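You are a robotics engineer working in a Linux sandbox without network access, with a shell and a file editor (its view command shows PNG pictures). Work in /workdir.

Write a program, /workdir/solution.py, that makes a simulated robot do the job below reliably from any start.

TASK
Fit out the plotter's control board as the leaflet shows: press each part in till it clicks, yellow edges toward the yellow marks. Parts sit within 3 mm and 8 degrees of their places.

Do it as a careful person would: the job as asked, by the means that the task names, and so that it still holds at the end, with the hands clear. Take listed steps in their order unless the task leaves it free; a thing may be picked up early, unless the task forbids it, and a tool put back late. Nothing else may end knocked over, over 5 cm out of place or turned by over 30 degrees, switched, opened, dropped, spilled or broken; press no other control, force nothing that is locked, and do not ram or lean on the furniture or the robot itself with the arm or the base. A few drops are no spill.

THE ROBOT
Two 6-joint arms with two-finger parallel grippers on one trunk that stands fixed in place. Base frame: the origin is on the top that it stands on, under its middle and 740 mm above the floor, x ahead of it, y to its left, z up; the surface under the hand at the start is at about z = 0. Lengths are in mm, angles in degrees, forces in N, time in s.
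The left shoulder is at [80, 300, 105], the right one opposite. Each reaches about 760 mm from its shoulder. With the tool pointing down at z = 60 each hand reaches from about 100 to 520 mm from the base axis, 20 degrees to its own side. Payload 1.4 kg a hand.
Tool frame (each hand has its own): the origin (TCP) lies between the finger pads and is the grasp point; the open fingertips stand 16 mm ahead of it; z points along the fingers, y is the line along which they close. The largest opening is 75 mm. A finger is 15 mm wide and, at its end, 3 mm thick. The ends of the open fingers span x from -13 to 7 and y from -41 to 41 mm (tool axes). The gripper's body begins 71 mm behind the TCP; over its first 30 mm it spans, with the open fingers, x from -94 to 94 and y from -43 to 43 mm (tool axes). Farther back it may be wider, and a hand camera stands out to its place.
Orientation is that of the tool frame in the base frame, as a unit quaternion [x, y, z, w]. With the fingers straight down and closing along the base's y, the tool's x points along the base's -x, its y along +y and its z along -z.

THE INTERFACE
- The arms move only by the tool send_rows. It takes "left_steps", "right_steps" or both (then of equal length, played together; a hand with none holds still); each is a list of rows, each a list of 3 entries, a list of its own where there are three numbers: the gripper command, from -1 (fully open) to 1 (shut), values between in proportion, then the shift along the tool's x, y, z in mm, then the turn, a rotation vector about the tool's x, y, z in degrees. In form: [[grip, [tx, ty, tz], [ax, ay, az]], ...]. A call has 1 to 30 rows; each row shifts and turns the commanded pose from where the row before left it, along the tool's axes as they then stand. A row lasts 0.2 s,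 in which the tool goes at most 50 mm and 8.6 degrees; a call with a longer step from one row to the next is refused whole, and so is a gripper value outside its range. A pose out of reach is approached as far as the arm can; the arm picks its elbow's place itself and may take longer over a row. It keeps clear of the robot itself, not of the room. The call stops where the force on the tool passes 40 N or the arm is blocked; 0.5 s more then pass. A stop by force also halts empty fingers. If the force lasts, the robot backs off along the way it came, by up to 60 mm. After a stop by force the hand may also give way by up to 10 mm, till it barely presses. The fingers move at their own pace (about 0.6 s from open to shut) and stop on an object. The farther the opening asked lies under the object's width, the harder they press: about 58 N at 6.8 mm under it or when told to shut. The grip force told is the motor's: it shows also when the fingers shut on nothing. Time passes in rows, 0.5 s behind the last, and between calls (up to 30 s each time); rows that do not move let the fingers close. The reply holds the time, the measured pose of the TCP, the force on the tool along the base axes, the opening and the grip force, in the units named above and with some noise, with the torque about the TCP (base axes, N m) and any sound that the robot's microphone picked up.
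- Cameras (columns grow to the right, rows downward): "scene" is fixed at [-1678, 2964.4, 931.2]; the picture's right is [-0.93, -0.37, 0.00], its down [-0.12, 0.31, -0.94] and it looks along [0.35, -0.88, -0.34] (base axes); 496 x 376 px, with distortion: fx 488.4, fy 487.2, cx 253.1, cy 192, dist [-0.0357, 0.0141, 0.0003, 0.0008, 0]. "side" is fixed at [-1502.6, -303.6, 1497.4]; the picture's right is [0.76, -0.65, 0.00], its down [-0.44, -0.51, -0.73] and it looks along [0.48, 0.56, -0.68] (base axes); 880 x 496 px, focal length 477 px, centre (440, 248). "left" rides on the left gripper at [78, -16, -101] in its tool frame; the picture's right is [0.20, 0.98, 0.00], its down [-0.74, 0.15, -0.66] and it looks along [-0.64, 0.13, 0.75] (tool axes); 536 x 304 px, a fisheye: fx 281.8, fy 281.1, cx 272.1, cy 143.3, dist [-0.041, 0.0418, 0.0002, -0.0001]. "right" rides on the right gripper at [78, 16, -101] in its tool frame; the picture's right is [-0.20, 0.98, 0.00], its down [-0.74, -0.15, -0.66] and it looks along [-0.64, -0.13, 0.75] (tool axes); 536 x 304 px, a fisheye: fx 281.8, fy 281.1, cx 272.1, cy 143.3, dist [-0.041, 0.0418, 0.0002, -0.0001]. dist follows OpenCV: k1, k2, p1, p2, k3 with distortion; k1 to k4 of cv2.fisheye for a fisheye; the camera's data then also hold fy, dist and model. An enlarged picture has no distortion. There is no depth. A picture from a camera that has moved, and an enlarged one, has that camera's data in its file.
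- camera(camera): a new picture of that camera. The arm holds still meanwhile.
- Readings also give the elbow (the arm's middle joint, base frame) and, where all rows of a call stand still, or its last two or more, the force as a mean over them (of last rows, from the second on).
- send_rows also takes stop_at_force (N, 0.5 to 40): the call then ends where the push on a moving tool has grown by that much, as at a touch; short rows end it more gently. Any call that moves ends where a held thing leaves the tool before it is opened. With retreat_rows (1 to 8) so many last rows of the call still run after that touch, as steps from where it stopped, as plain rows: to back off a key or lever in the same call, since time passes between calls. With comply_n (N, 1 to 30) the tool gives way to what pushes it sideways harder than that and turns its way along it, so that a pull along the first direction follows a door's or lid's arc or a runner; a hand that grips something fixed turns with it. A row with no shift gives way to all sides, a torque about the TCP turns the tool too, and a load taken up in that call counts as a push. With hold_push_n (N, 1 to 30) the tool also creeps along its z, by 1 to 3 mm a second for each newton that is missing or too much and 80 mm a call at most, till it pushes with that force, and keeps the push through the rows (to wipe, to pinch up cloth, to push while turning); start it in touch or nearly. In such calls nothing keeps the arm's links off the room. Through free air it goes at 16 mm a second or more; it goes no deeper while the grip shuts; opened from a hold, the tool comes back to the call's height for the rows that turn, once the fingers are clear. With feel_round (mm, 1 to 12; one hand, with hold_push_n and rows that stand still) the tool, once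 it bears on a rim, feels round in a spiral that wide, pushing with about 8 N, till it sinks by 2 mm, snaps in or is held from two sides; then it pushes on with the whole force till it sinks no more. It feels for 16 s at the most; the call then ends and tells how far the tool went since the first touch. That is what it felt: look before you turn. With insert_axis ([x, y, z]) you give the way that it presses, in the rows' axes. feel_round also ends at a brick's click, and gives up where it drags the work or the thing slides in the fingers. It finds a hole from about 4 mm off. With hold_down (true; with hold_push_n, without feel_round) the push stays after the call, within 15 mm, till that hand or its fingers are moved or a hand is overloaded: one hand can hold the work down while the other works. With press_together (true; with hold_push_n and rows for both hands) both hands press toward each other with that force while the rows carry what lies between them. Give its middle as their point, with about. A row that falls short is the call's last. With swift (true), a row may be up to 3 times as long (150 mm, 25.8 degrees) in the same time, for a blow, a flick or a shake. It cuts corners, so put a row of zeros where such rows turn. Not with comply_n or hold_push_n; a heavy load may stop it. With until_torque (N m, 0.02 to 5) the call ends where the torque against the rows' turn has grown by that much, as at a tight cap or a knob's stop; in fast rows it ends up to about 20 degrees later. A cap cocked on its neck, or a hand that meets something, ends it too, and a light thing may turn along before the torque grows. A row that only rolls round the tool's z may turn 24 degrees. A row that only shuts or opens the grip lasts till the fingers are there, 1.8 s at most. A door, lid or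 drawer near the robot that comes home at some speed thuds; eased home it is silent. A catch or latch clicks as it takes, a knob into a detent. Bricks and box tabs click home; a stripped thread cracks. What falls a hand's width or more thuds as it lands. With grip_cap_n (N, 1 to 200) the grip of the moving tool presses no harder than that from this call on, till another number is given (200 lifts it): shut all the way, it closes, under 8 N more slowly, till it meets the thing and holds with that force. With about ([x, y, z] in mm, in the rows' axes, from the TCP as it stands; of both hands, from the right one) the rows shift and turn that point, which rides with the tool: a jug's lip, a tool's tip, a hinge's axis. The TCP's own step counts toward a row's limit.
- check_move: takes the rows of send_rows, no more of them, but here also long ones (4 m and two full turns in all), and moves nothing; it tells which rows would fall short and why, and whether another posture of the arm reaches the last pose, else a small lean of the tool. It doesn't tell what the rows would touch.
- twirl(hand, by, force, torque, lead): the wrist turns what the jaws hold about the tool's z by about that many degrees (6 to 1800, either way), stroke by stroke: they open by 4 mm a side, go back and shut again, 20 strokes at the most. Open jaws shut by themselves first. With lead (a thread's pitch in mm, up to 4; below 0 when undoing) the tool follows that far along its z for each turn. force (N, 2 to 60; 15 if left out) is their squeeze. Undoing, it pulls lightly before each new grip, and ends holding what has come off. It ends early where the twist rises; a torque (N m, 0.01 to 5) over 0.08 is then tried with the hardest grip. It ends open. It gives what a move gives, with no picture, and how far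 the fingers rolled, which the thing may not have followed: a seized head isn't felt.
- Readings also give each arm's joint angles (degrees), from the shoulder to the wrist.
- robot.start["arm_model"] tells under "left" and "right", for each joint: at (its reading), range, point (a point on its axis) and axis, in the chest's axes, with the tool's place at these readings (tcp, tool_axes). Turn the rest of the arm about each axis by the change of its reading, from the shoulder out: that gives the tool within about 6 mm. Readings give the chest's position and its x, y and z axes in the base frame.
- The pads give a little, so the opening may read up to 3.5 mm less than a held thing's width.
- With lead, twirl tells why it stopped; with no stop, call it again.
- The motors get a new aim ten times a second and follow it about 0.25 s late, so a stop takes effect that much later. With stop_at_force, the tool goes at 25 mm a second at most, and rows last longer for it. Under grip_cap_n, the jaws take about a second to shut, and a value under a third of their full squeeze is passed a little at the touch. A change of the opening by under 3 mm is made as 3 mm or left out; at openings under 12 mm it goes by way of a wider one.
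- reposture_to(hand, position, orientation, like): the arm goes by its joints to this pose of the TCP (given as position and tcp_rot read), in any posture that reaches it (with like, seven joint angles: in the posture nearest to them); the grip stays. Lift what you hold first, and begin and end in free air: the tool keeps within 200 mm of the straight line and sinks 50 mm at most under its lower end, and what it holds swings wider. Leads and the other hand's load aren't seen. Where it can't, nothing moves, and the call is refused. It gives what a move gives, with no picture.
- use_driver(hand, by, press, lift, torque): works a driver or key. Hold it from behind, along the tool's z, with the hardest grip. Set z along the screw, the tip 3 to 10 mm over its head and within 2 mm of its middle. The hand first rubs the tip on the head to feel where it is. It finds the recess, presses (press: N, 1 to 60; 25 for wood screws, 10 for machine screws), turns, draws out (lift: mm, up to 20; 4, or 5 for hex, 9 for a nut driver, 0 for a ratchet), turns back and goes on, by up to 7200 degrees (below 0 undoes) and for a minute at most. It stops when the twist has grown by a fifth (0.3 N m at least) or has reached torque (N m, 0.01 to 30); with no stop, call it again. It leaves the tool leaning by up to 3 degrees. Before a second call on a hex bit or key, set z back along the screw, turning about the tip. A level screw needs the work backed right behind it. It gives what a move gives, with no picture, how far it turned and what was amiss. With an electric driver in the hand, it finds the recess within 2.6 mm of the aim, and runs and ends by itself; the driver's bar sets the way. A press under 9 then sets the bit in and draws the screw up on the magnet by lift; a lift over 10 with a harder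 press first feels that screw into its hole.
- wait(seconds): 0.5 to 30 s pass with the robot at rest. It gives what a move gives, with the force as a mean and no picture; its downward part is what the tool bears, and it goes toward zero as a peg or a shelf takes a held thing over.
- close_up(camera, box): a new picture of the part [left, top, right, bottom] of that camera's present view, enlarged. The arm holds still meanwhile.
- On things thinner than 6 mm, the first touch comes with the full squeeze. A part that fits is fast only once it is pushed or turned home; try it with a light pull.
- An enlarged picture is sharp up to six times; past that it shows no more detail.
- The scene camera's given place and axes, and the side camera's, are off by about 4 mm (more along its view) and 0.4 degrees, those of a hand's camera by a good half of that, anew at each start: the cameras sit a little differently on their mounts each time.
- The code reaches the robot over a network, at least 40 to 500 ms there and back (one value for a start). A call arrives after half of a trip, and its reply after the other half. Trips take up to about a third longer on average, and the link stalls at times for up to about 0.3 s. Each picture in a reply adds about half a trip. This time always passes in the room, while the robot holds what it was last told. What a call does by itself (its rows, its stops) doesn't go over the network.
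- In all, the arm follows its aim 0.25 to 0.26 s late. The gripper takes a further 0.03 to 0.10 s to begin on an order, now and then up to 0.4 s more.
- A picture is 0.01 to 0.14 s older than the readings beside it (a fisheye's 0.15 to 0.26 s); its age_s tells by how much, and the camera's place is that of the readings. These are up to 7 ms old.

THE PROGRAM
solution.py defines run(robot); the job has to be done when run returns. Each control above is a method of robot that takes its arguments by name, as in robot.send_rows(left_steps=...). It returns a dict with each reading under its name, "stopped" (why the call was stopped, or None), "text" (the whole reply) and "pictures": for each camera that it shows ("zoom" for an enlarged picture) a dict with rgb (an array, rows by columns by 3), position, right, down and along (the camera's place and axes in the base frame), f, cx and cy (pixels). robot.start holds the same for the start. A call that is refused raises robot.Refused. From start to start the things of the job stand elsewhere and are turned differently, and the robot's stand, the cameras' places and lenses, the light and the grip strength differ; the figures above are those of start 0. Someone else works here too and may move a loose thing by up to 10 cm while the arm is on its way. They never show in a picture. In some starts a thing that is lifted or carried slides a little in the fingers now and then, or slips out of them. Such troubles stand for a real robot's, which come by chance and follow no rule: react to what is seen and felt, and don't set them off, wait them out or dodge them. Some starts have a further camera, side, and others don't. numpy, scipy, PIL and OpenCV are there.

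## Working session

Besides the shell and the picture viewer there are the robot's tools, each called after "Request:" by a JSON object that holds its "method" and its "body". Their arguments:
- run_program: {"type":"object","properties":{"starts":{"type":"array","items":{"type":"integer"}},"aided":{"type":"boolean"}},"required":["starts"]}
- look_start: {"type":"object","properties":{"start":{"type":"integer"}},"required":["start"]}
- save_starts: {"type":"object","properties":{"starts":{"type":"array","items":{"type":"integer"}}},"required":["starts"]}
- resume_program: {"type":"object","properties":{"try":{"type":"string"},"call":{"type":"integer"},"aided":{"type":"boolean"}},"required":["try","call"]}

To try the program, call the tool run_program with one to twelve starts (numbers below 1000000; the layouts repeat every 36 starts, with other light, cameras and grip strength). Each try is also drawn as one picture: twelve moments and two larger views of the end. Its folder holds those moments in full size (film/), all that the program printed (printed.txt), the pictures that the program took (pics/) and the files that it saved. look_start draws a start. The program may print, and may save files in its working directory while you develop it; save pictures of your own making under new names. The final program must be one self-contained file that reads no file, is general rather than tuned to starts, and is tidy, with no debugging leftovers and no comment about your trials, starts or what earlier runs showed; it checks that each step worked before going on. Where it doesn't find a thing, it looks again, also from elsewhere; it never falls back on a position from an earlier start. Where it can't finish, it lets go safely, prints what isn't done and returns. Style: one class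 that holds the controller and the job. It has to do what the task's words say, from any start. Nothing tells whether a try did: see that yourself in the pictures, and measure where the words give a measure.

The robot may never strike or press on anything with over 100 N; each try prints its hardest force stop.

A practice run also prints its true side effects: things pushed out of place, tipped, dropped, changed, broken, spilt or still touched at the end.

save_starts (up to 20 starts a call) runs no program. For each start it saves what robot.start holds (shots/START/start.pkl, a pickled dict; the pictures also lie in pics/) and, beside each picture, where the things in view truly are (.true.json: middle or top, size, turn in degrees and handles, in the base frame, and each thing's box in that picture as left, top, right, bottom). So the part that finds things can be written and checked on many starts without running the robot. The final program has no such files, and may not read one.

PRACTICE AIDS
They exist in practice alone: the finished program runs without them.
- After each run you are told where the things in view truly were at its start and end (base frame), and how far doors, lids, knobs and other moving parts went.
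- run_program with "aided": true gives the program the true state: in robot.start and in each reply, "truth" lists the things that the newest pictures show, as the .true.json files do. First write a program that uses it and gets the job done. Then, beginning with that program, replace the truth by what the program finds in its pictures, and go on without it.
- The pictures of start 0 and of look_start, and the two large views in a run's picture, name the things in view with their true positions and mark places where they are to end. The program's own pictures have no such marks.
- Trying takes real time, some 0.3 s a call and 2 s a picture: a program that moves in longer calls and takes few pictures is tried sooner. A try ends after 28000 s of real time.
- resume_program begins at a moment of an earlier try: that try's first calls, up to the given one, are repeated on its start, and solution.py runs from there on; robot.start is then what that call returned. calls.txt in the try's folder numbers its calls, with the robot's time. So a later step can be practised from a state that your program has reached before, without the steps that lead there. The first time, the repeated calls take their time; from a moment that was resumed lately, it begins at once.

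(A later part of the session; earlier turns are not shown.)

```bash
cd /workdir; cat src/g_search.py src/o_survey.py
```

```text
# ---------------------------------------------------------------- recognising parts

CELLS = 26
PLAY = 6


def colours_of(shape):
    return [material for material in np.unique(shape.material) if material < M.metal]


def window(centre, cell, count):
    """Points of a square grid round a point of the camera's frame, at right angles to the line of sight."""
    steps = (np.arange(count) - count / 2 + .5) * cell
    return carry(facing(centre), np.stack([*np.meshgrid(steps, steps), np.full((count, count), norm(centre))], -1))


@lru_cache(None)
def templates(kind):
    """The part's colours and edge directions as they show from all round."""
    shape = part_shape(kind)
    cell, poses, rows = shape.radius / 11.5, [], []
    rays = window(220 * Z, cell / 2, 2 * CELLS).reshape(-1, 3)
    for direction in directions(220):
        T = inv(facing(direction)) @ shift(-shape.centre)
        eye = carry(inv(T), -220 * Z)
        label = shape.material[cast(shape, eye, rays @ T[:3, :3])[1]].reshape(CELLS, 2, CELLS, 2)
        layers = [(label == colour).mean((1, 3)) * (3 if colour == M.yellow else 1) / 250 for colour in colours_of(shape)]
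        lines = outline(shape, eye)
        points, out = carry(T, lines.point), lines.out @ T[:3, :3].T
        at = (points[:, 1::-1] * 220 / (220 + points[:, 2:]) / cell + CELLS / 2).astype(int).clip(0, CELLS - 1)
        weight = np.where(lines.inner == lines.outer, .4, 1)
        for wave in (np.cos, np.sin):
            layers.append(np.zeros((CELLS, CELLS)))
            np.add.at(layers[-1], tuple(at.T), 2.5 * weight / weight.sum() * wave(2 * np.arctan2(out[:, 1], out[:, 0])))
        poses.append(T)
        rows.append(np.ravel(layers))
    return poses, np.array(rows, 'f4')


def likely_poses(kind, view, point, keep):
    """Rough poses in which a part near the point would look most like the view."""
    shape, (poses, rows) = part_shape(kind), templates(kind)
    centre, cell, count = carry(inv(view.eye), point), shape.radius / 11.5, 56
    uv = pixels(view.lens, window(centre, cell / 4, 4 * count))
    seen = in_sight(view, uv)
    image = sample(contrast(view, 1.), uv)
    dx, dy = cv2.Sobel(image, -1, 1, 0) / 8, cv2.Sobel(image, -1, 0, 1) / 8
    energy = (dx * dx + dy * dy).sum(2) + .04
    layers = [cv2.GaussianBlur(sample(evidence(view, colour), uv) * seen, (0, 0), 1) for colour in colours_of(shape)]
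    layers += [cv2.GaussianBlur(wave.sum(2) / energy * seen, (0, 0), 2) for wave in (dx * dx - dy * dy, 2 * dx * dy)]
    layers = np.stack([cv2.resize(layer, (count, count), interpolation=cv2.INTER_AREA) for layer in layers], -1)
    square, found = window(Z, 1, CELLS + 2 * PLAY)[..., :2], []
    for angle in range(0, 360, 10):
        turned = sample(layers, square @ turn(2, -angle)[:2, :2] + count / 2 - .5)
        turned[..., -2:] = turned[..., -2:] @ turn(2, 2 * angle)[:2, :2]
        patches = np.lib.stride_tricks.sliding_window_view(turned, (CELLS, CELLS), (0, 1))
        score = patches.reshape((2 * PLAY + 1) ** 2, -1) @ rows.T
        for k in np.argsort(-score.max(0))[:12]:
            y, x = (np.array(divmod(score[:, k].argmax(), 2 * PLAY + 1)) - PLAY) * cell
            found.append((score[:, k].max(), turn(2, angle) @ shift(x, y, norm(centre)) @ poses[k]))
    best = []
    for _, T in sorted(found, key=lambda entry: -entry[0]):
        if len(best) < keep and all(np.trace(T[:3, :3].T @ U[:3, :3]) < 2.8 for U in best):
            best.append(T)
    return [view.eye @ facing(centre) @ T for T in best]


def agreement(shape, T, view, count=64):
    """How well the view's colours suit a pose: the mean evidence where the shape is coloured, that for
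    its yellow edge in square millimetres, and the share of it that shows."""
    points = carry(view.eye, window(carry(inv(view.eye) @ T, shape.centre), 2 * shape.radius / count, count)).reshape(-1, 3)
    eye = carry(inv(T), view.eye[:3, 3])
    rays = carry(inv(T), points) - eye
    depth, index, _ = cast(shape, eye, rays)
    label = shape.material[index]
    points, label = carry(T, eye + depth[label < M.metal, None] * rays[label < M.metal]), label[label < M.metal]
    seen = shows(view, points)
    uv, label = project(view, points[seen])[None], label[seen]
    if len(label) < 30:
        return Record(colour=0., yellow=0., share=0.)
    values = np.choose(label, [sample(evidence(view, m), uv)[0] if m in label else 0 for m in range(M.metal)])
    return Record(colour=values.mean(), share=seen.mean(),
                  yellow=values[label == M.yellow].sum() * (2 * shape.radius / count) ** 2)


def scored(shape, view, found):
    """Adds a score for edges and colours together to a fitted pose."""
    vars(found).update(vars(agreement(shape, found.T, view)))
    found.score = found.fit + .4 * found.colour + .06 * np.tanh(found.yellow / 15)
    found.good = found.fit > .5 and found.score > .62 and found.count > 60
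    return found


def rated(shape, view, T, shift_error, turn_error, **options):
    """The pose near T that suits a view best, with its score."""
    return scored(shape, view, hunt(shape, view, belief(T, shift_error, turn_error), **options))


def hypotheses(kind, view, point):
    """The poses that a part of this kind near the point may have, the likeliest first."""
    shape = part_shape(kind)
    poses = [T @ shift(0, 0, 17.5) @ turn(0, 180) if kind == 'knob' and T[2, 2] < 0 else T for T in likely_poses(kind, view, point, 6)]
    found = [rated(shape, view, T, 4, 7, size=600, keep=1) for T in poses]
    best = max(found, key=lambda each: each.score).T
    found += [rated(shape, view, best @ turn(2, angle), 3, 4) for angle in (0, 180)]
    return sorted(found, key=lambda each: -each.score)


def densest(kind, view, point):
    """The place beside a point round which a view has the most of a kind's colour."""
    points = carry(view.eye, window(carry(inv(view.eye), point), 1, 70))
    uv = project(view, points)
    image = sample(evidence(view, MATERIALS.index(KINDS[kind].colour)), uv).clip(0) * in_sight(view, uv)
    return points.reshape(-1, 3)[cv2.GaussianBlur(image, (0, 0), KINDS[kind].blob, borderType=cv2.BORDER_CONSTANT).argmax()]


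# ---------------------------------------------------------------- clues on the bench

SPOT_ROWS = (234, 600)
SPOTS = grid(3. * np.arange(SPOT_ROWS[0]) - 40, 3. * np.arange(SPOT_ROWS[1]) - 900, (12,)).astype('f4')
NEUTRAL = (M.white, M.grey, M.black, M.metal)


def spot_map(index, values):
    return np.bincount(index, values, len(SPOTS)).astype('f4').reshape(SPOT_ROWS)


def chart(view, spots, board, solids):
    """Lays a wide view out on the bench: at which spots it shows each kind's colour that is not the board's own."""
    eye = view.eye[:3, 3]
    index = np.nonzero(norm(spots - eye) < 2.1 * eye[2])[0]
    index = index[within(view.lens, project(view, spots[index]), 2)]
    index = index[~hidden(eye, spots[index], view.blockers[:9], 2)]
    index = index[~hidden(eye, spots[index], np.r_[view.blockers[9:], solids], 8)]
    uv, shape = np.array_split(project(view, spots[index])[None], 8, 1), board_shape()
    rays = np.array_split((spots[index] - eye) @ board[:3, :3], 20)
    behind = np.concatenate([shape.material[cast(shape, carry(inv(board), eye), part)[1]] for part in rays])

    def showing(material):
        return np.concatenate([sample(evidence(view, material), part)[0] for part in uv])

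    def clear_of(*materials):
        return cv2.dilate(spot_map(index, np.isin(behind, materials)), np.ones((3, 3))).ravel()[index] == 0

    odd = np.maximum(-np.max([*map(showing, (M.table, M.pink, M.pcb))], 0), 0) * clear_of(*NEUTRAL, M.yellow, M.green, M.orange)
    clues = {}
    for kind, row in KINDS.items():
        colour = MATERIALS.index(row.colour)
        clues[kind] = (np.maximum(showing(colour), 0) * (clear_of(*NEUTRAL) if colour in NEUTRAL else clear_of(colour))
                       + odd * (.5 if kind == 'controller' else .15)).astype('f4')
    view.cache.clear()
    return Record(eye=eye, index=index, points=spots[index], clues=clues)


def strike(sheet, solids):
    """Takes the clues out of a chart that these solids account for."""
    rays = sheet.points - sheet.eye
    covered = hidden(sheet.eye, sheet.eye + rays * (sheet.eye[2] / -rays[:, 2:]), solids, 4)
    for values in sheet.clues.values():
        values[covered] = 0


def clue_map(sheets, kind):
    """How much of a part's colour shows round each spot, as a share of what is usual."""
    index = np.concatenate([sheet.index for sheet in sheets])
    size = KINDS[kind].blob / 3
    total, seen = (cv2.GaussianBlur(spot_map(index, values), (0, 0), size)
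                   for values in (np.concatenate([sheet.clues[kind] for sheet in sheets]), None))
    share = total / (seen + .5)
    bands = [cv2.morphologyEx(share, cv2.MORPH_OPEN, np.ones(size)) for size in ((1, 23), (23, 1))]
    return (share - np.maximum(*bands)).ravel()


# ---------------------------------------------------------------- what is known of a part

def new_part(kind, T):
    """A part lies at T, unless a hand has it at the pose held in its tool frame. In its socket, it has a step."""
    return Record(kind=kind, shape=part_shape(kind), T=T, weight=belief(T, 30, 30).weight, view=None, sure=False,
                  yellow=0., hand=None, held=None, width=0., step=None, moves=0, misses=0)


def middle(part):
    return carry(part.T, part.shape.centre)


def lowest(shape, T):
    return carry(T, shape.corners)[..., 2].min(-1)


def astray(part, goal):
    """How far a part's prongs are from standing over their places at a goal."""
    error = difference(part.T, goal)
    return norm(error[:2]) + .7 * part.shape.radius * np.radians(abs(error[5]))


def entered(part, goal):
    """Whether a part's prongs are some way into their slots."""
    return (part.T - goal)[2, 3] < KINDS[part.kind].shoulder - 2 and astray(part, goal) < 2


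def headroom(shape, T):
    """How far a part has to be lifted to be carried clear of the other things."""
    return max(CRUISE - lowest(shape, T), 20)


def note(part, found, view, known):
    """Takes a sight of a part into its pose. Tells whether it lies the way round that was thought."""
    part.T, part.weight = merged(part.shape, known, found, view)
    part.view = Record(**{**vars(view), 'cache': {}})
    return right_way_round(part, found.T, view)


def right_way_round(part, T, view):
    """Weighs on which side the yellow edge shows, and turns the part's pose about where that is the other one."""
    front, back = (agreement(part.shape, T @ turn(2, angle), view).yellow for angle in (0, 180))
    part.yellow = min(part.yellow + np.tanh((front - back) / 15), 2.5)
    if part.yellow < -.3:
        part.T, part.yellow = part.T @ turn(2, 180), -part.yellow
        return False
    return True
    # ------------------------------------------------------------ finding things

    def loose(self):
        return [part for part in self.parts if not part.hand and part.step is None]

    def forget(self, part):
        self.parts = [other for other in self.parts if other is not part]

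    def lying(self, but=None):
        """The solids of the parts that no hand holds."""
        return np.concatenate([np.zeros((0, FACES, 4)), *(placed(part.T, part.shape.solids) for part in self.parts
                                                          if part is not but and not part.hand)])

    def things(self, but=None):
        """The solids of all that lies on the bench."""
        return np.concatenate([placed(self.board, board_shape().solids), self.lying(but),
                               *(placed(T, holder_shape(number).solids) for number, T in self.holders.items())])

    def masked(self, view, but=None, with_board=True):
        """The view with the board and all parts but one as things that may hide others."""
        held = [placed(self.tool(part.hand) @ part.held, part.shape.solids) for part in self.parts if part.hand and part is not but]
        board = placed(self.board @ shift(-3 * Z), board_shape().solids[:int(with_board)])
        return Record(**{**vars(view), 'blockers': np.concatenate([view.blockers, self.lying(but), board, *held])})

    def place_leaflet(self, views):
        guess = shift(530, self.board[1, 3], 0) @ turn(2, -90) @ turn(0, 64)
        start = swarm(*leaflet_tints(), views, guess, (35, 100, 1, .3, .3, 6), self.random, size=1200, rounds=8)[0]
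        found = refine(leaflet_shape(), views, belief(start, (15, 15, 1), (.3, .3, 4)), reaches=(8, 6, 4, 3, 2))
        if found.fit > .35 and found.count > 150:
            self.leaflet = placed(found.T, cuboid((-215, -5, -130), (215, 302, 4)))
        return found.fit > .5 and found.count > 150

    def place_holder(self, number, views):
        shape = holder_shape(number)
        guess = self.holders.get(number, self.board @ shift(540 * number - 270, 0, -BOARD_TOP))
        views = [view for view in views if shows(view, guess[None, :3, 3] + grid((-40, 40), (-60, 60), (5,))).sum() > 1][-4:]
        if not views:
            return False
        start = swarm(*top_tints(shape, M.pink), views, guess, (40, 40, 1, .2, .2, 14), self.random, size=1000)[0]
        found = refine(shape, views, belief(start, (10, 10, 1), (.3, .3, 5)), reaches=(6, 4, 3, 2))
        if found.fit > .4 and found.count > 300:
            self.holders[number] = shift(*found.T[:2, 3], 0) @ turn(2, twist(found.T)[2])
        return found.fit > .5 and found.count > 300

    def spots(self):
        """Where the middle of a part may be, and how likely that is."""
        spots = SPOTS.copy()
        for T in self.holders.values():
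            spots[(np.abs(carry(inv(T), spots)[:, :2]) < (88, 60)).all(1), 2] += 10
        x, y, _ = np.abs(carry(inv(self.board), spots)).T
        spots[(x < 112) & (y < 75), 2] += BOARD_TOP
        reach = np.hypot(spots[:, 0] - 60, np.abs(spots[:, 1]) - 300)
        chance = (x < 625) * (reach < 700) * (spots[:, 0] > 0) * np.exp(-.5 * (x / 420) ** 2 - .5 * (y / 260) ** 2)
        return spots, chance

    def overlook(self, wanted):
        """Takes a wide picture of the spots that are wanted most."""
        spots, best = self.spots()[0], (0, None, None)
        points = spots[self.random.choice(len(spots), 250, p=wanted / wanted.sum())]
        for hand in SIDE:
            targets = points[self.random.integers(len(points), size=1500)]
            bearing, roll, height, distance = self.random.uniform((0, 0, 50, 280), (360, 360, 90, 420), (1500, 4)).T
            eyes = shift(targets) @ turn(2, bearing) @ turn(1, 90 + height) @ shift(-distance[:, None] * Z) @ turn(2, roll) @ turn(0, -10)
            for joints in self.postures(hand, eyes)[:40]:
                eye = (forward(self.arm[hand], joints) @ self.mount[hand])[:3, 3]
                gain = self.sees(hand, joints, points[norm(points - eye) < 1.8 * eye[2]]).sum() / (12 + self.effort(hand, joints))
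                best = max(best, (gain, hand, joints), key=lambda option: option[0])
        _, hand, joints = best
        if hand is None:
            raise Setback('there is no place to look from')
        self.park(OTHER[hand])
        self.travel(hand, joints)
        return self.picture(hand)

    def view_cost(self, hand, joints, point, earlier):
        """How badly a point shows from a posture; also when that is too much like earlier lines of sight."""
        sight = point - (forward(self.arm[hand], joints) @ self.mount[hand])[:3, 3]
        alike = max((unit(sight) @ unit(point - eye) for eye in earlier), default=0)
        hidden_share = 1 - self.sees(hand, joints, point + grid((-22, 22), (-22, 22), (8,))).mean()
        return 40 * hidden_share + max(norm(sight) - 240, 0) / 15 + 40 * max(unit(sight)[2] + .62, 0) + 60 * max(alike - .75, 0)

    def face(self, point, earlier=()):
        """Brings a camera to where it sees a point well, unless one is there. Returns its hand."""
        options = [(self.view_cost(hand, self.joints(hand), point, earlier), hand, None) for hand in SIDE]
        if min(options)[0] < 4:
            return min(options)[1]
        for hand, distance in itertools.product(SIDE, (205, 270, 340)):
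            postures = self.vantages(hand, point, distance, (42, 75), 500)
            for joints in postures[np.argsort(self.effort(hand, postures) + self.random.uniform(0, 2, len(postures)))[:14]]:
                options.append((self.view_cost(hand, joints, point, earlier) + self.effort(hand, joints) + 1, hand, joints))
        _, hand, joints = min(options, key=lambda option: option[0])
        if joints is not None:
            self.park(OTHER[hand])
            self.travel(hand, joints)
        return hand

    def examine(self, point, kinds, earlier):
        """Takes a close look at a clue. Returns the part that is there, if any, and where the camera was."""
        view = self.masked(self.picture(self.face(point, earlier), point, 42))
        eye, places = view.eye[:3, 3], {kind: densest(kind, view, point) for kind in kinds}
        for guesses in [(kind, point) for kind in kinds], [(kind, place) for kind, place in places.items() if norm(place - point) > 8]:
            fits = [(kind, hypotheses(kind, view, place)[0]) for kind, place in guesses]
            for kind, found in sorted(fits, key=lambda entry: -entry[1].score)[:1]:
                part = new_part(kind, found.T)
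                if (found.good and -8 < lowest(part.shape, part.T) < 36 and gap(middle(part), self.lying()) > 2
                        and not hidden(eye, middle(part)[None], self.furniture(), -4)[0]):
                    note(part, found, view, part)
                    self.parts.append(part)
                    return part, eye
        return None, eye

    def study(self, part):
        """Looks at a part from other sides, till two views agree on its pose. Forgets it if it isn't there."""
        eyes = [part.view.eye[:3, 3]]
        for _ in range(3):
            view = self.masked(self.picture(self.face(middle(part), eyes), middle(part), part.shape.radius + 16), part)
            eyes.append(view.eye[:3, 3])
            fresh = hypotheses(part.kind, view, middle(part))[:3] + [rated(part.shape, view, part.T, 3, 4)]
            new, old = max(((new, rated(part.shape, part.view, new.T, 3, 3)) for new in fresh),
                           key=lambda pair: pair[0].score + pair[1].score)
            if new.good:
                first, part.yellow = (old, part.view) if old.good else (new, view), 1.
                note(part, *first, belief(new.T, 30, 30))
                if old.good:
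                    note(part, new, view, loosened(part, 1.5, .5))
                    part.sure = True
                    return
        self.forget(part)

    def missing(self):
        return Counter(kind for kind, _, _ in STEPS) - Counter(part.kind for part in self.parts)

    def leads(self, sheets, misses, least):
        """The spots where missing parts seem to be, each with the kinds that it may be."""
        spots, chance = self.spots()
        maps = {kind: clue_map(sheets, kind) * (chance > 0) for kind in self.missing()}
        for part in self.parts:
            for values in maps.values():
                values[norm(spots[:, :2] - middle(part)[:2]) < part.shape.radius * (.6 if part.sure else 1.2)] = 0
        for point, kinds, _ in misses:
            for kind in maps.keys() & kinds:
                maps[kind][norm(spots - point) < 20] *= .55
        leads = []
        for kind, values in maps.items():
            k = values.argmax()
            if values[k] > least:
                leads.append((spots[k].astype(float), [other for other in maps if maps[other][k] >= .6 * values[k]], values[k]))
        return leads

    def nearness(self, point, earlier=()):
        return min(self.view_cost(hand, self.joints(hand), point, earlier) for hand in SIDE)

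    def search(self, around=None, rounds=16):
        """Looks over the bench till all parts are found, first of all round a given point."""
        spots, chance = self.spots()
        if around is not None:
            chance = chance * (.02 + np.exp(-.5 * (norm(spots - around) / 70) ** 2))
        views, self.overviews = [self.update(view) for view in self.overviews], []
        furniture = [partial(self.place_holder, number) for number in (0, 1)] + [self.place_leaflet] * bool(views)
        sheets, misses, seen = [], [], np.zeros(len(spots))
        for count in range(rounds):
            if count or not views:
                with suppress(Setback):
                    views.append(self.overlook(chance * .15 ** seen))
            furniture = [place for place in furniture if not (views and place(views))]
            for view in views[len(sheets):]:
                sheets.append(chart(view, self.spots()[0], self.board, np.r_[FIXED[3:], [self.leaflet - (0, 0, 0, 6)]]))
                strike(sheets[-1], self.lying())
                seen[sheets[-1].index] += 1
            while sheets and self.follow_lead(sheets, misses, max(.4 - .035 * count, .1)):
                pass
            if not self.missing():
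                return

    def follow_lead(self, sheets, misses, least):
        """Takes the handiest close look that is due. Tells whether there was one."""
        looks = [(self.nearness(point) - 10 * strength, point, kinds, None) for point, kinds, strength in self.leads(sheets, misses, least)]
        looks += [(self.nearness(middle(part), [part.view.eye[:3, 3]]), middle(part), None, part) for part in self.loose() if not part.sure]
        if not looks:
            return False
        _, point, kinds, part = min(looks, key=lambda look: look[0])
        try:
            if part:
                self.study(part)
                if part.sure:
                    for sheet in sheets:
                        strike(sheet, placed(part.T, part.shape.solids))
                else:
                    misses.append((point, [part.kind], part.view.eye[:3, 3]))
            else:
                found, eye = self.examine(point, kinds, [eye for other, _, eye in misses if norm(other - point) < 25])
                misses.append((point, [] if found else kinds, eye))
        except Setback:
            self.forget(part)
            misses.append((point, list(KINDS), point + Z))
        return True
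```

```bash
cd /workdir; cat src/p_parts.py
```

```text
    # ------------------------------------------------------------ planning how to hold a part

    def access(self, hand, shape, T, ways, play, solids, force=0):
        """The cost for a hand to come down with each of some grasps on a part at T, and to press it with a force;
        infinite where it can't."""
        arm, tools, cost = self.arm[hand], T @ ways.tool, np.full(len(ways.width), np.inf)
        k = np.nonzero((tools[:, 2, 2] < -.6) & (np.abs(tools[:, 2, 1]) < .5))[0]
        joints = backward(arm, np.array([tools[k], shift(0, 0, headroom(shape, T)) @ tools[k]]))
        reach = slack(arm, joints).min(0)
        k, joints, reach = k[reach > 1.5], joints[:, reach > 1.5], reach[reach > 1.5]
        if len(k):
            space = np.minimum(*(room(hand, tools[k], ways.width[k] + extra, solids) for extra in (play, -1.5)))
            fits = space > np.clip(1.1 - .4 * self.setbacks, -2, .3)
            k, joints, reach, space = k[fits], joints[:, fits], reach[fits], space[fits]
            free = self.clearance(hand, joints, self.furniture(), -99, False).min(0)
            weakness = np.maximum(force - strength(arm, joints[0]), 0)
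            cost[k] = np.where(free > 2, 10 / np.maximum(space, .3) + 10 * np.maximum(-space, 0) + 60 / reach + 60 / np.maximum(free, 2)
                               + 8 * (1 + tools[k, 2, 2]) + 60 * tools[k, 2, 1] ** 2 + 3 * weakness + .3 * weakness ** 2, np.inf)
        return cost

    def placing(self, hand, part, ways, goals):
        """The cost of setting a part down at each goal with each grasp."""
        solids, seated = self.things(part), goals[:, 2, 3] > BOARD_TOP
        sights = unit((goals[:, None] @ ways.tool @ self.mount[hand])[..., :3, 3] - goals[:, None, :3, 3])
        return (np.array([self.access(hand, part.shape, goal, ways, 6, solids, force) for goal, force in zip(goals, 27 * seated)])
                + 60 * np.maximum(.6 - sights[..., 2], 0) * seated[:, None])

    def relays(self, part, goals, count=50):
        """For each hand, some grasps to take a part over with, and what it costs from there to bring it to a goal."""
        ways = grasps(part.kind)
        last = {hand: cheapest(ways, self.placing(hand, part, ways, goals).min(0), count, self.random) for hand in SIDE}
        relays = {}
        for hand in SIDE:
            between, final = cheapest(ways, 0, min(count, 150), self.random), some(last[OTHER[hand]], slice(100))
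            between.cost += HANDOVER + (passing(part.shape, hand, between, final) + final.cost).min(1, initial=np.inf)
            relays[hand] = Record(**{name: np.r_[values, vars(between)[name]] for name, values in vars(last[hand]).items()})
        return relays

    def prospects(self, hand, part, ways, goals, relays):
        """What it costs to bring a part from each grasp to a goal: at once, and by way of each of the other hand's relays."""
        onward = relays[OTHER[hand]]
        return self.placing(hand, part, ways, goals).min(0), HANDOVER + passing(part.shape, hand, ways, onward) + onward.cost

    def grounded(self, part):
        """A lying part's pose, raised or lowered onto what seems to bear it."""
        corners, heights = carry(part.T, part.shape.corners), np.arange(-9, 9, .5)
        points = corners[corners[:, 2] < corners[:, 2].min() + 2] + heights[:, None, None] * Z
        clear = np.minimum(gap(points, near(self.things(part), middle(part), 60)), points[..., 2]).min(1) > -.1
        return shift(0, 0, min(heights[1:][clear[1:] & ~clear[:-1]], key=abs, default=0)) @ part.T

    def pickup(self, part, goals, relays, count=60):
        """The cost, hand and grasp of the best way to pick a part up. The choice is the more varied, the more went wrong."""
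        ways, solids, best = grasps(part.kind), self.things(part), (np.inf, None, None)
        holder = self.holder_of(part)
        for hand in SIDE:
            cost = self.access(hand, part.shape, self.grounded(part), ways, 5, solids)
            if holder is not None:
                cost += 2 * max(norm((holder - self.arm[OTHER[hand]].base)[:2, 3]) - 610, 0)
            options = cheapest(ways, cost, 400, self.random, 4)
            direct = cheapest(options, self.placing(hand, part, options, goals).min(0), 1, self.random, .3 + 2 * self.setbacks)
            others = cheapest(ways, cost, count, self.random, 2 + self.setbacks)
            others.cost += self.prospects(hand, part, others, goals, relays)[1].min(1, initial=np.inf)
            for choice in direct, others:
                if choice.cost.min(initial=np.inf) < best[0]:
                    best = choice.cost.min(), hand, some(choice, choice.cost.argmin())
        return best

    def pokes(self, hand, points, lean, solids, paths=np.zeros((1, 1, 3))):
        """Poses in which the shut fingertips come down on some of these points and can slide along the paths from there.
        Returns the points' indices, the poses and their joint angles."""
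        bearing, tilt, roll = self.random.uniform(0, (360, lean, 360), (len(points), 3)).T
        tools = shift(points) @ turn(2, bearing) @ turn(1, 180 - tilt) @ turn(2, roll) @ shift(-1, 0, -TIP)
        tools[:, 2, 3] = points[:, 2] - (tools[:, 2, :3] @ finger_points(0).T).min(1)
        stations = shift(paths) @ tools
        joints = backward(self.arm[hand], np.r_[stations, shift(0, 0, HOVER) @ stations[[0, -1]]])
        k = np.nonzero(slack(self.arm[hand], joints).min(0) > 3)[0][:500]
        k = k[self.clearance(hand, joints[:, k], self.surroundings(hand), -99).min(0) > 2]
        for station in stations:
            k = k[room(hand, shift(0, 0, 2.5) @ station[k], np.zeros(len(k)), solids) > 1.5] if len(k) else k
        if not len(k):
            raise Setback('there is no room for the fingers')
        return k, tools[k], joints[0, k]

    # ------------------------------------------------------------ taking, passing and setting down

    def track(self, hand, part, shift_error, turn_error):
        """Takes a close look at a part that the hand is about to take."""
        view = self.masked(self.picture(hand, middle(part), part.shape.radius + 3 * shift_error + 4), part)
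        if part.hand:
            view.blockers[9:21] = placed(part.T @ inv(part.held), gripper_solids(part.hand, round(part.width, 1)))
        found = rated(part.shape, view, part.T, shift_error + 1, turn_error + 2)
        if not found.good and not (found.fit > .6 and found.count > 80):
            found = hypotheses(part.kind, view, middle(part))[0]
            part.sure = found.good and norm(difference(found.T, part.T)[3:]) < 25
            if not part.sure:
                raise Setback('the part is not where it was')
        if not note(part, found, view, loosened(part, shift_error, turn_error)):
            raise Setback('the part lies the other way round')

    def inspect(self, hand, part, errors=(1.5, .4, 1.5, 1.5, 5, 1.5)):
        """Looks how a part sits in the fingers, given the errors along the tool's axes. False if it is the other way round."""
        part.T = self.tool(hand) @ part.held
        view = self.masked(self.picture(hand, middle(part), part.shape.radius + 8), part)
        axes = np.kron(np.eye(2), view.tool[:3, :3])
        for doubt in (1, 3):
            known = Record(T=view.tool @ part.held, weight=axes @ np.diag((doubt * np.array(errors)) ** -2.) @ axes.T)
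            found = scored(part.shape, view, hunt(part.shape, view, known))
            if found.good or found.fit > .55 and found.count > 80:
                same = note(part, found, view, loosened(known, 3, 3))
                part.held = inv(view.tool) @ part.T
                return same
        return True

    def check_hold(self, part):
        if self.width(part.hand) < part.width - min(3.5, part.width / 2):
            part.T, part.hand, part.sure = self.tool(part.hand) @ part.held, None, False
            raise Setback('the part has left the fingers')

    def clasp(self, hand, part, way):
        """Shuts the fingers on a part, and checks by their gap that they have it. One in the other hand is tugged at first."""
        arrived = norm(difference(self.tool(hand), part.T @ way.tool)[:3]) < 4
        if arrived:
            self.set_width(hand, 0)
        if arrived and part.hand:
            joints = self.joints(hand)
            for force in (5, 0):
                self.bear(hand, joints, -force * self.tool(hand)[:3, 2], 2)
        if not (arrived and -2.4 < self.width(hand) - way.width < (0 if part.hand else 1.2)):
            self.set_width(hand, max(way.width + 7, self.width(hand)))
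            self.glide(hand, self.tool(hand) @ shift(0, 0, -45))
            part.sure = False
            raise Setback('the fingers did not shut on the part')
        held = inv(self.tool(hand)) @ part.T
        held[1, 3] += (carry(inv(way.tool), part.shape.centre) - carry(held, part.shape.centre))[1]
        part.hand, part.held, part.width, part.misses = hand, held, self.width(hand), 0

    def take(self, hand, part, way):
        """Picks a lying part up."""
        tool, openings = part.T @ way.tool, np.minimum(way.width + np.array([14., 10, 7, 5]), OPEN)
        space = room(hand, np.array([self.grounded(part) @ way.tool] * 4), openings, self.things(part))
        up, rise = unit(Z - tool[2, 1] * tool[:3, 1]), headroom(part.shape, part.T)
        self.park(OTHER[hand])
        self.set_width(hand, openings[np.argmax(np.minimum(space, openings / 5 - way.width / 5))])
        self.travel(hand, backward(self.arm[hand], shift(0, 0, rise) @ tool))
        self.track(hand, part, 2, 1)
        self.glide(hand, shift(14 * up) @ part.T @ way.tool)
        self.track(hand, part, .7, .4)
        self.settle(hand, backward(self.arm[hand], shift(14 * up) @ part.T @ way.tool), 1)
        if carry(part.T @ way.tool, finger_points(0))[:, 2].min() < lowest(part.shape, part.T) + 2.5:
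            self.glide(hand, shift(5 * up) @ part.T @ way.tool, 5, .5)
            self.glide(hand, shift(-2 * up) @ part.T @ way.tool, 5)
        else:
            self.glide(hand, part.T @ way.tool, 5, .5)
        self.clasp(hand, part, way)
        height, part.moves = self.tool(hand)[2, 3], 0
        try:
            self.unnest(part)
            self.lift(hand, height + rise - self.tool(hand)[2, 3])
            if self.tool(hand)[2, 3] < height + rise - 12:
                raise Setback('the part does not come up')
        except Setback:
            part.sure = False
            self.let_go(part)
            raise
        self.check_hold(part)
        self.inspect(hand, part)

    def meeting(self, giver, part, way):
        """The giver's joint angles at which the other hand can come up to the part and the giver can draw back."""
        taker, count = OTHER[giver], 15000
        poses = pose(Rotation.random(count, self.random).as_matrix(), self.random.uniform((240, -90, 130), (400, 90, 260), (count, 3)))
        strokes = shift(np.outer((0, -.5, -1), APPROACH * Z))[:, None]
        joints = {giver: backward(self.arm[giver], poses @ inv(part.held) @ strokes), taker: backward(self.arm[taker], poses @ way.tool @ strokes)}
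        reach = np.min([slack(self.arm[hand], joints[hand]) for hand in SIDE], (0, 1))
        best = np.inf, None
        for k in np.nonzero(reach > 6)[0][:80]:
            free = min(self.clearance(hand, joints[hand][:, k], self.furniture(), 60).min() for hand in SIDE)
            spacing = min(gap(arm_points(self.arm[hand], joints[hand][0, k]), self.arm_solids(OTHER[hand], joints[OTHER[hand]][0, k])).min()
                          for hand in SIDE)
            cost = 200 / reach[k] + 200 / max(free, 1) + 600 / max(spacing - 50, 1) + sum(self.effort(hand, joints[hand][0, k]) for hand in SIDE)
            if free > 12 and spacing > 65 and cost < best[0]:
                best = cost, joints[giver][0, k]
        return best[1]

    def hand_over(self, part, way, joints):
        """Passes a part to the other hand, with the giver at these joint angles."""
        giver, taker, width = part.hand, OTHER[part.hand], part.width
        self.park(taker)
        self.set_width(taker, way.width + 10)
        self.travel(giver, joints)
        self.check_hold(part)
        self.inspect(giver, part, (1, .4, 1, 1, 3, 1))
        try:
            self.travel(taker, backward(self.arm[taker], part.T @ way.tool @ shift(0, 0, -APPROACH)))
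            self.track(taker, part, 4, 1.5)
            for distance in (30, 14):
                self.glide(taker, part.T @ way.tool @ shift(0, 0, -distance))
                with suppress(Setback):
                    self.track(taker, part, .7, .4)
            self.glide(taker, part.T @ way.tool @ shift(0, 0, -14), 5, 1)
            before = self.tool(giver)
            self.glide(taker, part.T @ way.tool, 5, .5)
            part.T = self.tool(giver) @ inv(before) @ part.T
            self.clasp(taker, part, way)
        except Setback:
            self.back_off(taker, part)
            raise
        self.set_width(giver, width + 9)
        self.back_off(giver, part)
        self.check_hold(part)
        self.inspect(taker, part)

    def back_off(self, hand, part):
        """Draws an empty hand back from a part in the other one."""
        distance = APPROACH - norm(self.tool(hand)[:3, 3] - middle(part))
        if distance > 0:
            self.glide(hand, self.tool(hand) @ shift(0, 0, -distance))
        self.park(hand)

    def let_go(self, part):
        """Opens the fingers just enough and draws them up from a part that stands by itself."""
        hand, part.T = part.hand, self.tool(part.hand) @ part.held
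        self.anchor(hand)
        self.set_width(hand, part.width + 6.5)
        part.hand, part.weight = None, belief(part.T, 2, 4).weight
        self.lift(hand, headroom(part.shape, part.T))

    def resting_places(self, part, count):
        """Poses in which a part would lie by itself on the bare bench top, with room round it."""
        places = self.random.uniform((140, -330, 2), (460, 330, 2), (600, 3)) + self.board[1, 3] * Y
        places = places[gap(places + 4 * Z, np.r_[self.things(part), self.furniture()]) > 45][:count]
        rests = resting_poses(part.kind)
        return shift(places) @ turn(2, self.random.uniform(0, 360, len(places))) @ rests[np.arange(len(places)) % len(rests)]

    def set_aside(self, part):
        """Lays the held part on the bench top: so that it lies steadily, or else as it hangs from the fingers."""
        hand, goals, way = part.hand, self.resting_places(part, 200), one_way(inv(part.held), part.width + .8)
        hanging = shift(goals[:, :3, 3]) @ turn(2, self.random.uniform(0, 360, len(goals))) @ turn(0, 180) @ part.held
        hanging[:, 2, 3] += 2 - np.minimum(lowest(part.shape, hanging), (hanging @ way.tool[0])[:, 2, 3] - TIP)
        cost = self.placing(hand, part, way, np.r_[goals, hanging])[:, 0] + np.repeat([0, 60], len(goals))
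        if not np.isfinite(cost.min(initial=np.inf)):
            raise Setback('there is no place to lay the part')
        self.park(OTHER[hand])
        self.descend(hand, shift(-Z) @ np.r_[goals, hanging][np.argmin(cost + self.random.uniform(0, 3, len(cost)))] @ way.tool[0], 1)
        self.let_go(part)
        part.sure = False

    def pass_on(self, part, onward, costs):
        """Hands the part over with the best grasp for which both arms can meet. Tells whether there was one."""
        order = np.argsort(costs + 2 * self.setbacks * self.random.gumbel(size=len(costs)))
        for k in order[:min(12, np.isfinite(costs).sum())]:
            joints = self.meeting(part.hand, part, some(onward, k))
            if joints is not None:
                self.hand_over(part, some(onward, k), joints)
                return True
        return False

    def shove(self, part):
        """Pushes a part that lies where it can't be taken toward more open ground."""
        T, solids, count = self.grounded(part), self.things(part), 3000
        corners, ways = carry(T, part.shape.corners), turn(2, self.random.uniform(0, 360, count))[:, :3, 0]
        moves, centre = ways * self.random.uniform(20, 60, (count, 1)), carry(T, part.shape.centre)
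        starts = centre + ways * (((corners - centre) @ ways.T).min(0) - self.random.uniform(7, 12, count))[:, None]
        starts[:, 2] = corners[:, 2].min() + self.random.uniform(0, .4, count) * (np.ptp(corners[:, 2]) - 4)
        swept = corners + np.linspace(0, 1, 6)[1:, None, None, None] * moves[:, None] + 2 * Z
        ends, around = centre + moves, near(np.r_[solids, self.furniture()], centre, 130)
        out = np.hypot(ends[:, 0] - 60, np.abs(ends[:, 1]) - 300)
        cost = (20 * (gap(swept, around).min((0, 2)) < 0) - gap(ends + 4 * Z, around).clip(0, 45) / 2
                + np.maximum(np.abs(out - 300) - 100, 0) / 2 + self.random.gumbel(size=count))
        options, paths = [], np.linspace(0, 1, 4)[:, None, None] * (moves + 7 * ways)
        for hand in SIDE:
            self.park(hand)
            self.set_width(hand, 0)
        for hand in SIDE:
            with suppress(Setback):
                k, tools, _ = self.pokes(hand, starts, 50, solids, paths)
                gaps = gap(carry(tools, finger_points(0)), placed(T, part.shape.solids)).min(1)
                options += [(cost[i] + 5 * tool[2, 2], hand, tool, paths[-1, i]) for i, tool in zip(k[gaps > 3], tools[gaps > 3])]
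        if not options:
            raise Setback(f'the {part.kind} is out of reach')
        _, hand, tool, path = min(options, key=lambda option: option[0])
        self.travel(hand, backward(self.arm[hand], shift(0, 0, HOVER) @ tool))
        before, part.sure = middle(part), False
        with suppress(Setback):
            self.track(hand, part, 3, 1.5)
        tool = shift(middle(part) - before) @ tool
        self.descend(hand, tool)
        part.T, part.sure = shift(path) @ part.T, False
        self.glide(hand, shift(path) @ tool, 4)
        self.glide(hand, shift(.9 * path + HOVER * Z) @ tool)
```

```bash
cd /workdir; cat src/q_fit.py src/p_stuck.py
```

```text
    # ------------------------------------------------------------ fitting parts

    def watch(self, part, T):
        """Brings the other camera to where it sees the held part at T, across the line of sight of the hand's own.
        Returns the hands whose cameras have it in view."""
        hand, other, point = part.hand, OTHER[part.hand], carry(T, part.shape.centre)
        low, high = backward(self.arm[hand], shift(np.outer((0, 30), Z)) @ T @ inv(part.held))
        postures = np.array([low, high, low - 30 * jacobian(self.arm[hand], low) @ Z / STIFFNESS])
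        arm, raised = self.arm_solids(hand, low), self.arm_solids(hand, high)
        own, corners = unit(point - carry(T @ inv(part.held), self.mount[hand][:3, 3])), carry(T, part.shape.corners)
        options = np.concatenate([self.vantages(other, point, distance, (18, 60), 2500) for distance in (215, 270, 340, 420)])
        options = options[(self.clearance(other, options, np.r_[arm, raised]) > 32) & (apart(other, options, postures) > 30)]
        eyes, solids = (forward(self.arm[other], options) @ self.mount[other])[:, :3, 3], np.r_[arm, near(self.lying(), point, 60)]
        cost = 30 * (unit(point - eyes) @ own) ** 2 + norm(point - eyes) / 30 + self.effort(other, options)
        best = np.argsort(cost)[:120]
        cost = cost[best] + [40 * hidden(eye, corners, solids, -.5).mean() for eye in eyes[best]]
        for k in best[np.argsort(cost)[:3]]:
            with suppress(Setback):
                self.travel(other, options[k])
                return hand, other
        return hand,

    def sight_socket(self, hand, seat):
        """A close look at a socket, and the board's place as this hand finds it."""
        view = self.picture(hand, carry(self.board @ seat, 12 * Z), 62)
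        masked = self.masked(view, with_board=False)
        found = refine(board_shape(), [masked], belief(self.board, 2.5, .4), reaches=(14, 10, 6, 4, 3, 2))
        if found.fit < .5:
            found = hunt(board_shape(), masked, belief(self.board, 4, .6))
        if found.fit < .45:
            raise Setback('the socket is not to be seen')
        return view, found.T

    def on_board(self, view, board, part):
        """The view with the board and the other parts as things that may hide this one."""
        view = self.masked(view, part, False)
        view.blockers = np.r_[view.blockers, near(placed(board, board_shape().solids), middle(part), 45)]
        return view

    def sight_fit(self, part, seat, hands, doubt=1):
        """Finds with these hands' cameras how the part sits in the fingers, and where its seat is for the hand that has it."""
        (own, board), views = self.sight_socket(part.hand, seat), []
        for hand in hands[1:]:
            with suppress(Setback):
                other, seen = self.sight_socket(hand, seat)
                other.eye = board @ inv(seen) @ other.eye
                views.append(other)
        known = belief(own.tool @ part.held, doubt, 1.5 * doubt)
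        part.T = known.T
        views = [self.on_board(view, board, part) for view in (own, *views)]
        found = refine(part.shape, views, known, reaches=(8, 5, 3, 2, 2))
        if doubt > 1 or found.fit < .6:
            for first, second in itertools.permutations(views * 2 if len(views) == 1 else views):
                start = hunt(part.shape, second, loosened(hunt(part.shape, first, known), 1.5, 1.5)).T
                found = max(found, refine(part.shape, views, known, start, (5, 3, 2, 2)), key=lambda each: each.fit)
        if found.fit < .45:
            raise Setback('the part does not sit in the fingers as it should')
        part.T = found.T
        same = all(right_way_round(part, part.T, view) for view in views)
        part.held = inv(own.tool) @ part.T
        if not same:
            raise Setback('the part is the wrong way round')
        return board @ seat

    def land(self, part, goal, drifts, tolerance):
        """Sets the held part on its socket's rim, again and again till it comes to stand right above the goal.
        Each aim allows for the drifts that there were before."""
        hand, foot, rim = part.hand, part.held[:3, 3], KINDS[part.kind].shoulder
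        for count in range(16):
            aim = nudge(shift(rim * Z) @ goal @ inv(part.held), -np.mean(drifts, 0) * (1, 1, 0, 1, 1, 1), foot)
            rise = carry(aim, foot)[2] + 3 - carry(self.tool(hand), foot)[2]
            self.follow(hand, backward(self.arm[hand], np.array([shift(rise * Z) @ self.tool(hand), shift(3 * Z) @ aim, aim])))
            self.bear(hand, self.joints(hand), -6 * Z, 2)
            drifts.append(difference(self.tool(hand), aim, foot))
            part.T = self.tool(hand) @ part.held
            if astray(part, goal) < tolerance + .04 * count:
                return

    def press(self, hand):
        """Presses straight down, ever harder, till there is a click."""
        start = self.tool(hand)
        for force in np.unique(np.minimum((14, 22, 28, 34), strength(self.arm[hand], self.joints(hand)))):
            joints = backward(self.arm[hand], shift((self.tool(hand) - start)[2, 3] * Z) @ start)
            if not self.bear(hand, joints, -force * Z, 4) or self.clicked:
                break
        self.anchor(hand)

    def insert(self, part, step, seat):
        """Brings the held part over its socket and presses it in."""
        hand, rim, goal = part.hand, KINDS[part.kind].shoulder, self.board @ seat
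        self.park(OTHER[hand])
        self.travel(hand, backward(self.arm[hand], shift(0, 0, headroom(part.shape, goal)) @ goal @ inv(part.held)))
        self.check_hold(part)
        if not self.inspect(hand, part, (1, .4, 1, 1, 3, 1)):
            raise Setback('the part is the wrong way round')
        hands = self.watch(part, shift(0, 0, rim) @ goal)
        self.glide(hand, shift(0, 0, rim + 14) @ goal @ inv(part.held))
        goal, self.clicked = self.sight_fit(part, seat, hands, 2), False
        aim, aside, presses = shift(0, 0, rim + 3) @ goal @ inv(part.held), np.zeros(2), 0
        self.glide(hand, aim, 5)
        drifts = [difference(self.tool(hand), aim, part.held[:3, 3])]
        for count in range(12):
            self.land(part, shift(*aside, 0) @ goal, drifts, .5 if count else .8)
            goal = self.sight_fit(part, seat, hands)
            if astray(part, shift(*aside, 0) @ goal) < .75 + .06 * count or entered(part, goal):
                self.press(hand)
                goal = goal if self.clicked else self.sight_fit(part, seat, hands, 2)
                if self.clicked or presses and entered(part, goal):
                    self.let_go(part)
                    return self.confirm(part, step, seat)
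                presses += 1
                aside = (.3 + .15 * presses) * unit(self.random.normal(0, .4, 2) - (part.T - goal)[:2, 3])
            if presses > 5:
                break
        self.lift(hand, HOVER)
        raise Setback(f'the {part.kind} does not go in')

    def confirm(self, part, step, seat):
        """Looks whether a part that has clicked sits home in its socket. Otherwise it counts as loose, to be taken anew."""
        eyes = []
        for _ in range(4 * self.clicked):
            view, board = self.sight_socket(self.face(middle(part), eyes), seat)
            found = rated(part.shape, self.on_board(view, board, part), board @ seat @ shift(Z), (.5, .5, 2), 3)
            error = inv(board @ seat) @ found.T
            if found.good and norm(error[:3, 3]) < 2.5 and error[2, 2] > np.cos(np.radians(6)):
                part.T, part.step = self.board @ seat, step
                return
            eyes.append(view.eye[:3, 3])
        raise Setback(f'the {part.kind} does not sit in its socket')

    # ------------------------------------------------------------ the job

    def in_the_way(self, goal, part):
        """A loose part that lies too near to where another is to go."""
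        corners = carry(goal, np.r_[part.shape.corners, [part.shape.centre]])
        return next((other for other in self.loose() if other is not part
                     and min(gap(corners, placed(other.T, other.shape.solids)).min(),
                             gap(carry(other.T, other.shape.corners), placed(goal, part.shape.solids)).min()) < 12), None)

    def deliver(self, part, step):
        """Makes the next move with a held part: fits it, or gets a better hold for that."""
        seats, way = seats_of(*STEPS[step]), one_way(inv(part.held), part.width + .8)
        part.moves += 1
        if part.moves > 6:
            return self.set_aside(part)
        goals = self.board @ seats
        direct = self.placing(part.hand, part, way, goals)[:, 0] + 25 * part.misses
        if direct.min() > 45:
            relays = self.relays(part, goals, 800)
            costs = self.prospects(part.hand, part, way, goals, relays)[1][0]
            if costs.min(initial=np.inf) < direct.min() and self.pass_on(part, relays[OTHER[part.hand]], costs):
                return
        if direct.min() > 100:
            return self.set_aside(part)
        part.misses += 1
        self.insert(part, step, seats[direct.argmin()])

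    def fetch(self, choice, goals):
        """Takes the handiest of some parts for a goal. Where none can be brought there, moves one to a better place."""
        for count, places in (60, goals), (250, goals), (60, self.resting_places(choice[0], 12)):
            relays = self.relays(choice[0], places, count)
            (_, hand, way), part = min(((self.pickup(part, places, relays, count), part) for part in choice), key=lambda plan: plan[0][0])
            if hand and self.setbacks % 5 < 4:
                return self.take(hand, part, way)
        self.setbacks += 1
        self.shove(part)

    def advance(self, step):
        """Makes the next move toward one of the leaflet's steps."""
        kind, goals = STEPS[step][0], self.board @ seats_of(*STEPS[step])
        held = next((part for part in self.parts if part.hand), None)
        choice = [part for part in self.loose() if part.kind == kind]
        stuck = [part for part in self.loose() if self.jammed(part)]
        if held:
            wanted = held.kind == kind and not self.in_the_way(goals[0], held)
            return self.deliver(held, step) if wanted else self.set_aside(held)
        if stuck:
            return self.ease(min(stuck, key=lambda part: way_out(part.kind, inv(self.board) @ part.T)))
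        if not choice:
            self.search()
            raise Setback(f'no {kind} is to be found')
        other = self.in_the_way(goals[0], new_part(kind, goals[0]))
        if other and other.kind != kind:
            return self.fetch([other], self.resting_places(other, 12))
        self.fetch([other] if other else choice, goals)

    def recover(self):
        """Lifts the hands clear and looks again for the parts that are in doubt."""
        for hand in SIDE:
            if hand in self.unsure:
                self.anchor(hand)
            rise = CRUISE + 10 - self.tool(hand)[2, 3]
            if rise > 12:
                with suppress(Setback):
                    self.lift(hand, rise)
        doubtful = [part for part in self.loose() if not part.sure]
        for part in doubtful:
            self.forget(part)
        if doubtful:
            self.search(middle(doubtful[0]))

    def accomplish(self, step):
        """Works toward a step till it is done, and tries anew after setbacks."""
        self.setbacks = 0
        for _ in range(200):
            if any(part.step == step for part in self.parts):
                return
            try:
                self.recover()
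                self.advance(step)
            except self.troubles:
                self.setbacks += 1
                if self.setbacks > 20:
                    raise
        raise Setback(f'the {STEPS[step][0]} gets no nearer to its socket')

    def finish(self):
        """Leaves the hands empty and clear."""
        for _ in range(3):
            with suppress(*self.troubles):
                for part in self.parts:
                    if part.hand:
                        self.set_aside(part)
        for hand in SIDE:
            for _ in range(3):
                with suppress(*self.troubles):
                    self.park(hand)

    def work(self):
        try:
            self.calibrate()
            self.search()
            for step in range(len(STEPS)):
                self.accomplish(step)
        except self.troubles as trouble:
            print('Stopped:', trouble)
        self.finish()
        for step in sorted(set(range(len(STEPS))) - {part.step for part in self.parts}):
            print(f'Not done: step {step + 1}, the {STEPS[step][0]}.')
    # ------------------------------------------------------------ parts that are stuck

    def jammed(self, part):
        """Whether a loose part stands with its prongs through the board."""
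        T = inv(self.board) @ part.T
        return T[2, 2] > .9 and T[2, 3] < -3 and way_out(part.kind, T) > -1 - 3 * (self.setbacks % 2) and part.kind != 'knob'

    def sight_jam(self, hand, part):
        """Finds a jammed part anew. Returns the board's place as this hand finds it, and the part's place on it."""
        T = inv(self.board) @ part.T
        view, board = self.sight_socket(hand, T)
        found = rated(part.shape, self.on_board(view, board, part), board @ T, 2.5, 4)
        part.sure = found.good
        if not found.good:
            raise Setback('the part is not where it was')
        sight, depth = carry(found.T, part.shape.centre) - view.eye[:3, 3], carry(inv(board) @ found.T, prongs(part.kind))[:, 2].min()
        T = inv(board) @ shift(sight * (-.8 - depth) / sight[2]) @ found.T
        part.T = self.board @ T
        return board, shift(*T[:2, 3], 0) @ turn(2, twist(T)[2])

    def stroke_grip(self, stroke):
        """The hand, its pose in the board's frame and its opening for a stroke; None where neither hand has room."""
        rolls, brace_play, back_play = grid((0, 180), (0, 2.5), (0, 2.5)).T
        way, inset = np.sign(stroke.back - stroke.brace), 7.5 if stroke.brace < stroke.back else 2.5
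        ends = np.array([stroke.brace + inset + brace_play, stroke.back - inset - back_play])
        tools = stroke.line @ shift(np.outer(ends.mean(0), Y) + (TIP + .8) * Z) @ turn(2, rolls) @ turn(0, 180) @ shift(1.5 * X)
        widths, options = np.clip(way * (ends[1] - ends[0]), 0, OPEN), []
        for hand in SIDE:
            joints = backward(self.arm[hand], np.array([shift(0, 0, rise) @ self.board @ tools for rise in (0, HOVER)]))
            reach, space = slack(self.arm[hand], joints).min(0), room(hand, shift(2.5 * Z) @ self.board @ tools, widths, self.things())
            cost = 60 / reach - 15 * np.minimum(space, 3) + self.effort(hand, joints[1]) + (brace_play + back_play) / 2
            options += [(cost[k], hand, tools[k], widths[k]) for k in np.nonzero((reach > 2) & (space > -1.5))[0]]
        return min(options, key=lambda option: option[0])[1:] if options else None

    def next_stroke(self, part, T):
        """The best stroke that a hand has room for, with that hand's grip."""
        solids = np.r_[board_shape().solids, placed(inv(self.board), self.lying(part))]
        for stroke in first_strokes(part.kind, T, solids, self.strokes):
            self.strokes = np.r_[self.strokes, [stroke.line]]
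            grip = self.stroke_grip(stroke)
            if grip:
                return stroke, *grip
        self.strokes = self.strokes[:0]
        raise Setback(f'the {part.kind} is jammed in the board')

    def ease(self, part):
        """Slides a jammed part a little toward the board's edge. It yields only slowly, to the fingers' steady force."""
        board, T = self.sight_jam(self.face(middle(part)), part)
        stroke, hand, tool, width = self.next_stroke(part, T)
        way, length = np.sign(stroke.back - stroke.brace), STROKE + 4 * (way_out(part.kind, stroke.end) < 3)
        self.park(OTHER[hand])
        self.set_width(hand, width)
        self.travel(hand, backward(self.arm[hand], shift(0, 0, HOVER) @ board @ tool))
        self.glide(hand, shift(0, 0, 24) @ board @ tool)
        tool = self.sight_socket(hand, T)[1] @ tool
        self.glide(hand, shift(0, 0, 20) @ tool, 8, .5)
        self.glide(hand, tool, 4, .5)
        if self.tool(hand)[2, 3] > tool[2, 3] + 4:
            raise Setback('the fingers do not get down beside the part')
        self.bear(hand, self.joints(hand), -(12 if way > 0 else 4) * Z, 3)
        aim = np.clip(abs(stroke.back - stroke.brace) - 4.5 + way * (length + 5), 0, OPEN)
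        self.set_width(hand, aim)
        self.wait(2)
        gaps = [self.width(hand)]
        while abs(gaps[-1] - gaps[0]) < length and abs(gaps[-1] - aim) > 2 and not self.readings['stopped']:
            if len(gaps) > 4 and abs(gaps[-1] - gaps[-5]) < .3:
                break
            self.wait(30)
            gaps.append(self.width(hand))
        self.anchor(hand)
        self.set_width(hand, max(gaps[-1] - 6 * way, 0))
        part.T, part.sure = shift(abs(gaps[-1] - gaps[0]) * (self.board @ stroke.line)[:3, 1]) @ part.T, abs(gaps[-1] - aim) > 2
        self.lift(hand, HOVER)
        if abs(gaps[-1] - gaps[0]) < 1.5:
            raise Setback(f'the {part.kind} does not yield')
        self.setbacks = 0

    def holder_of(self, part):
        """The pose of the holder that an upright part has its prongs in, if any."""
        if part.T[2, 2] > .9 and 3 < part.T[2, 3] < 15.5 and part.kind != 'knob':
            return next((T for T in self.holders.values() if (np.abs(carry(inv(T), middle(part))[:2]) < (100, 72)).all()), None)

    def unnest(self, part):
        """Where a part that was just grasped has its prongs in a holder, draws it out while the other hand holds that down."""
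        hand, other, joints, holder = part.hand, OTHER[part.hand], self.joints(part.hand), self.holder_of(part)
        if holder is None:
            return
        self.set_width(other, 0)
        spots = self.random.uniform((-80, -52, 5), (80, 52, 5), (6000, 3))
        k, tools, postures = self.pokes(other, carry(holder, spots), 55, self.things())
        offsets = (spots[k] - carry(inv(holder), middle(part)))[:, :2]
        lever = (((88, 60) - spots[k, :2] * np.sign(offsets)) / np.abs(offsets)).min(1)
        pushes = np.minimum(strength(self.arm[other], postures), 28)
        pulls = np.minimum(pushes * lever / (1 + lever), .7 * strength(self.arm[hand], joints)).clip(8, 18)
        best, height = np.argmax(pushes * lever / (1 + lever)), self.tool(hand)[2, 3]
        self.descend(other, tools[best], 1.5)
        self.bear(other, self.joints(other), -pushes[best] * Z, 3)
        for count in range(1, 130):
            force = min(4 * count, pulls[best])
            if force > 4 * count - 4:
                self.bear(hand, joints, force * Z, 4)
            else:
                self.wait(30)
            free = self.tool(hand)[2, 3] - height > 5 + .3 * force
            if free:
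                break
        self.bear(hand, self.joints(hand) if free else joints, np.zeros(3))
        self.bear(other, postures[best], np.zeros(3))
        self.lift(other, HOVER)
        if not free:
            raise Setback(f'the {part.kind} is jammed in its holder')
```

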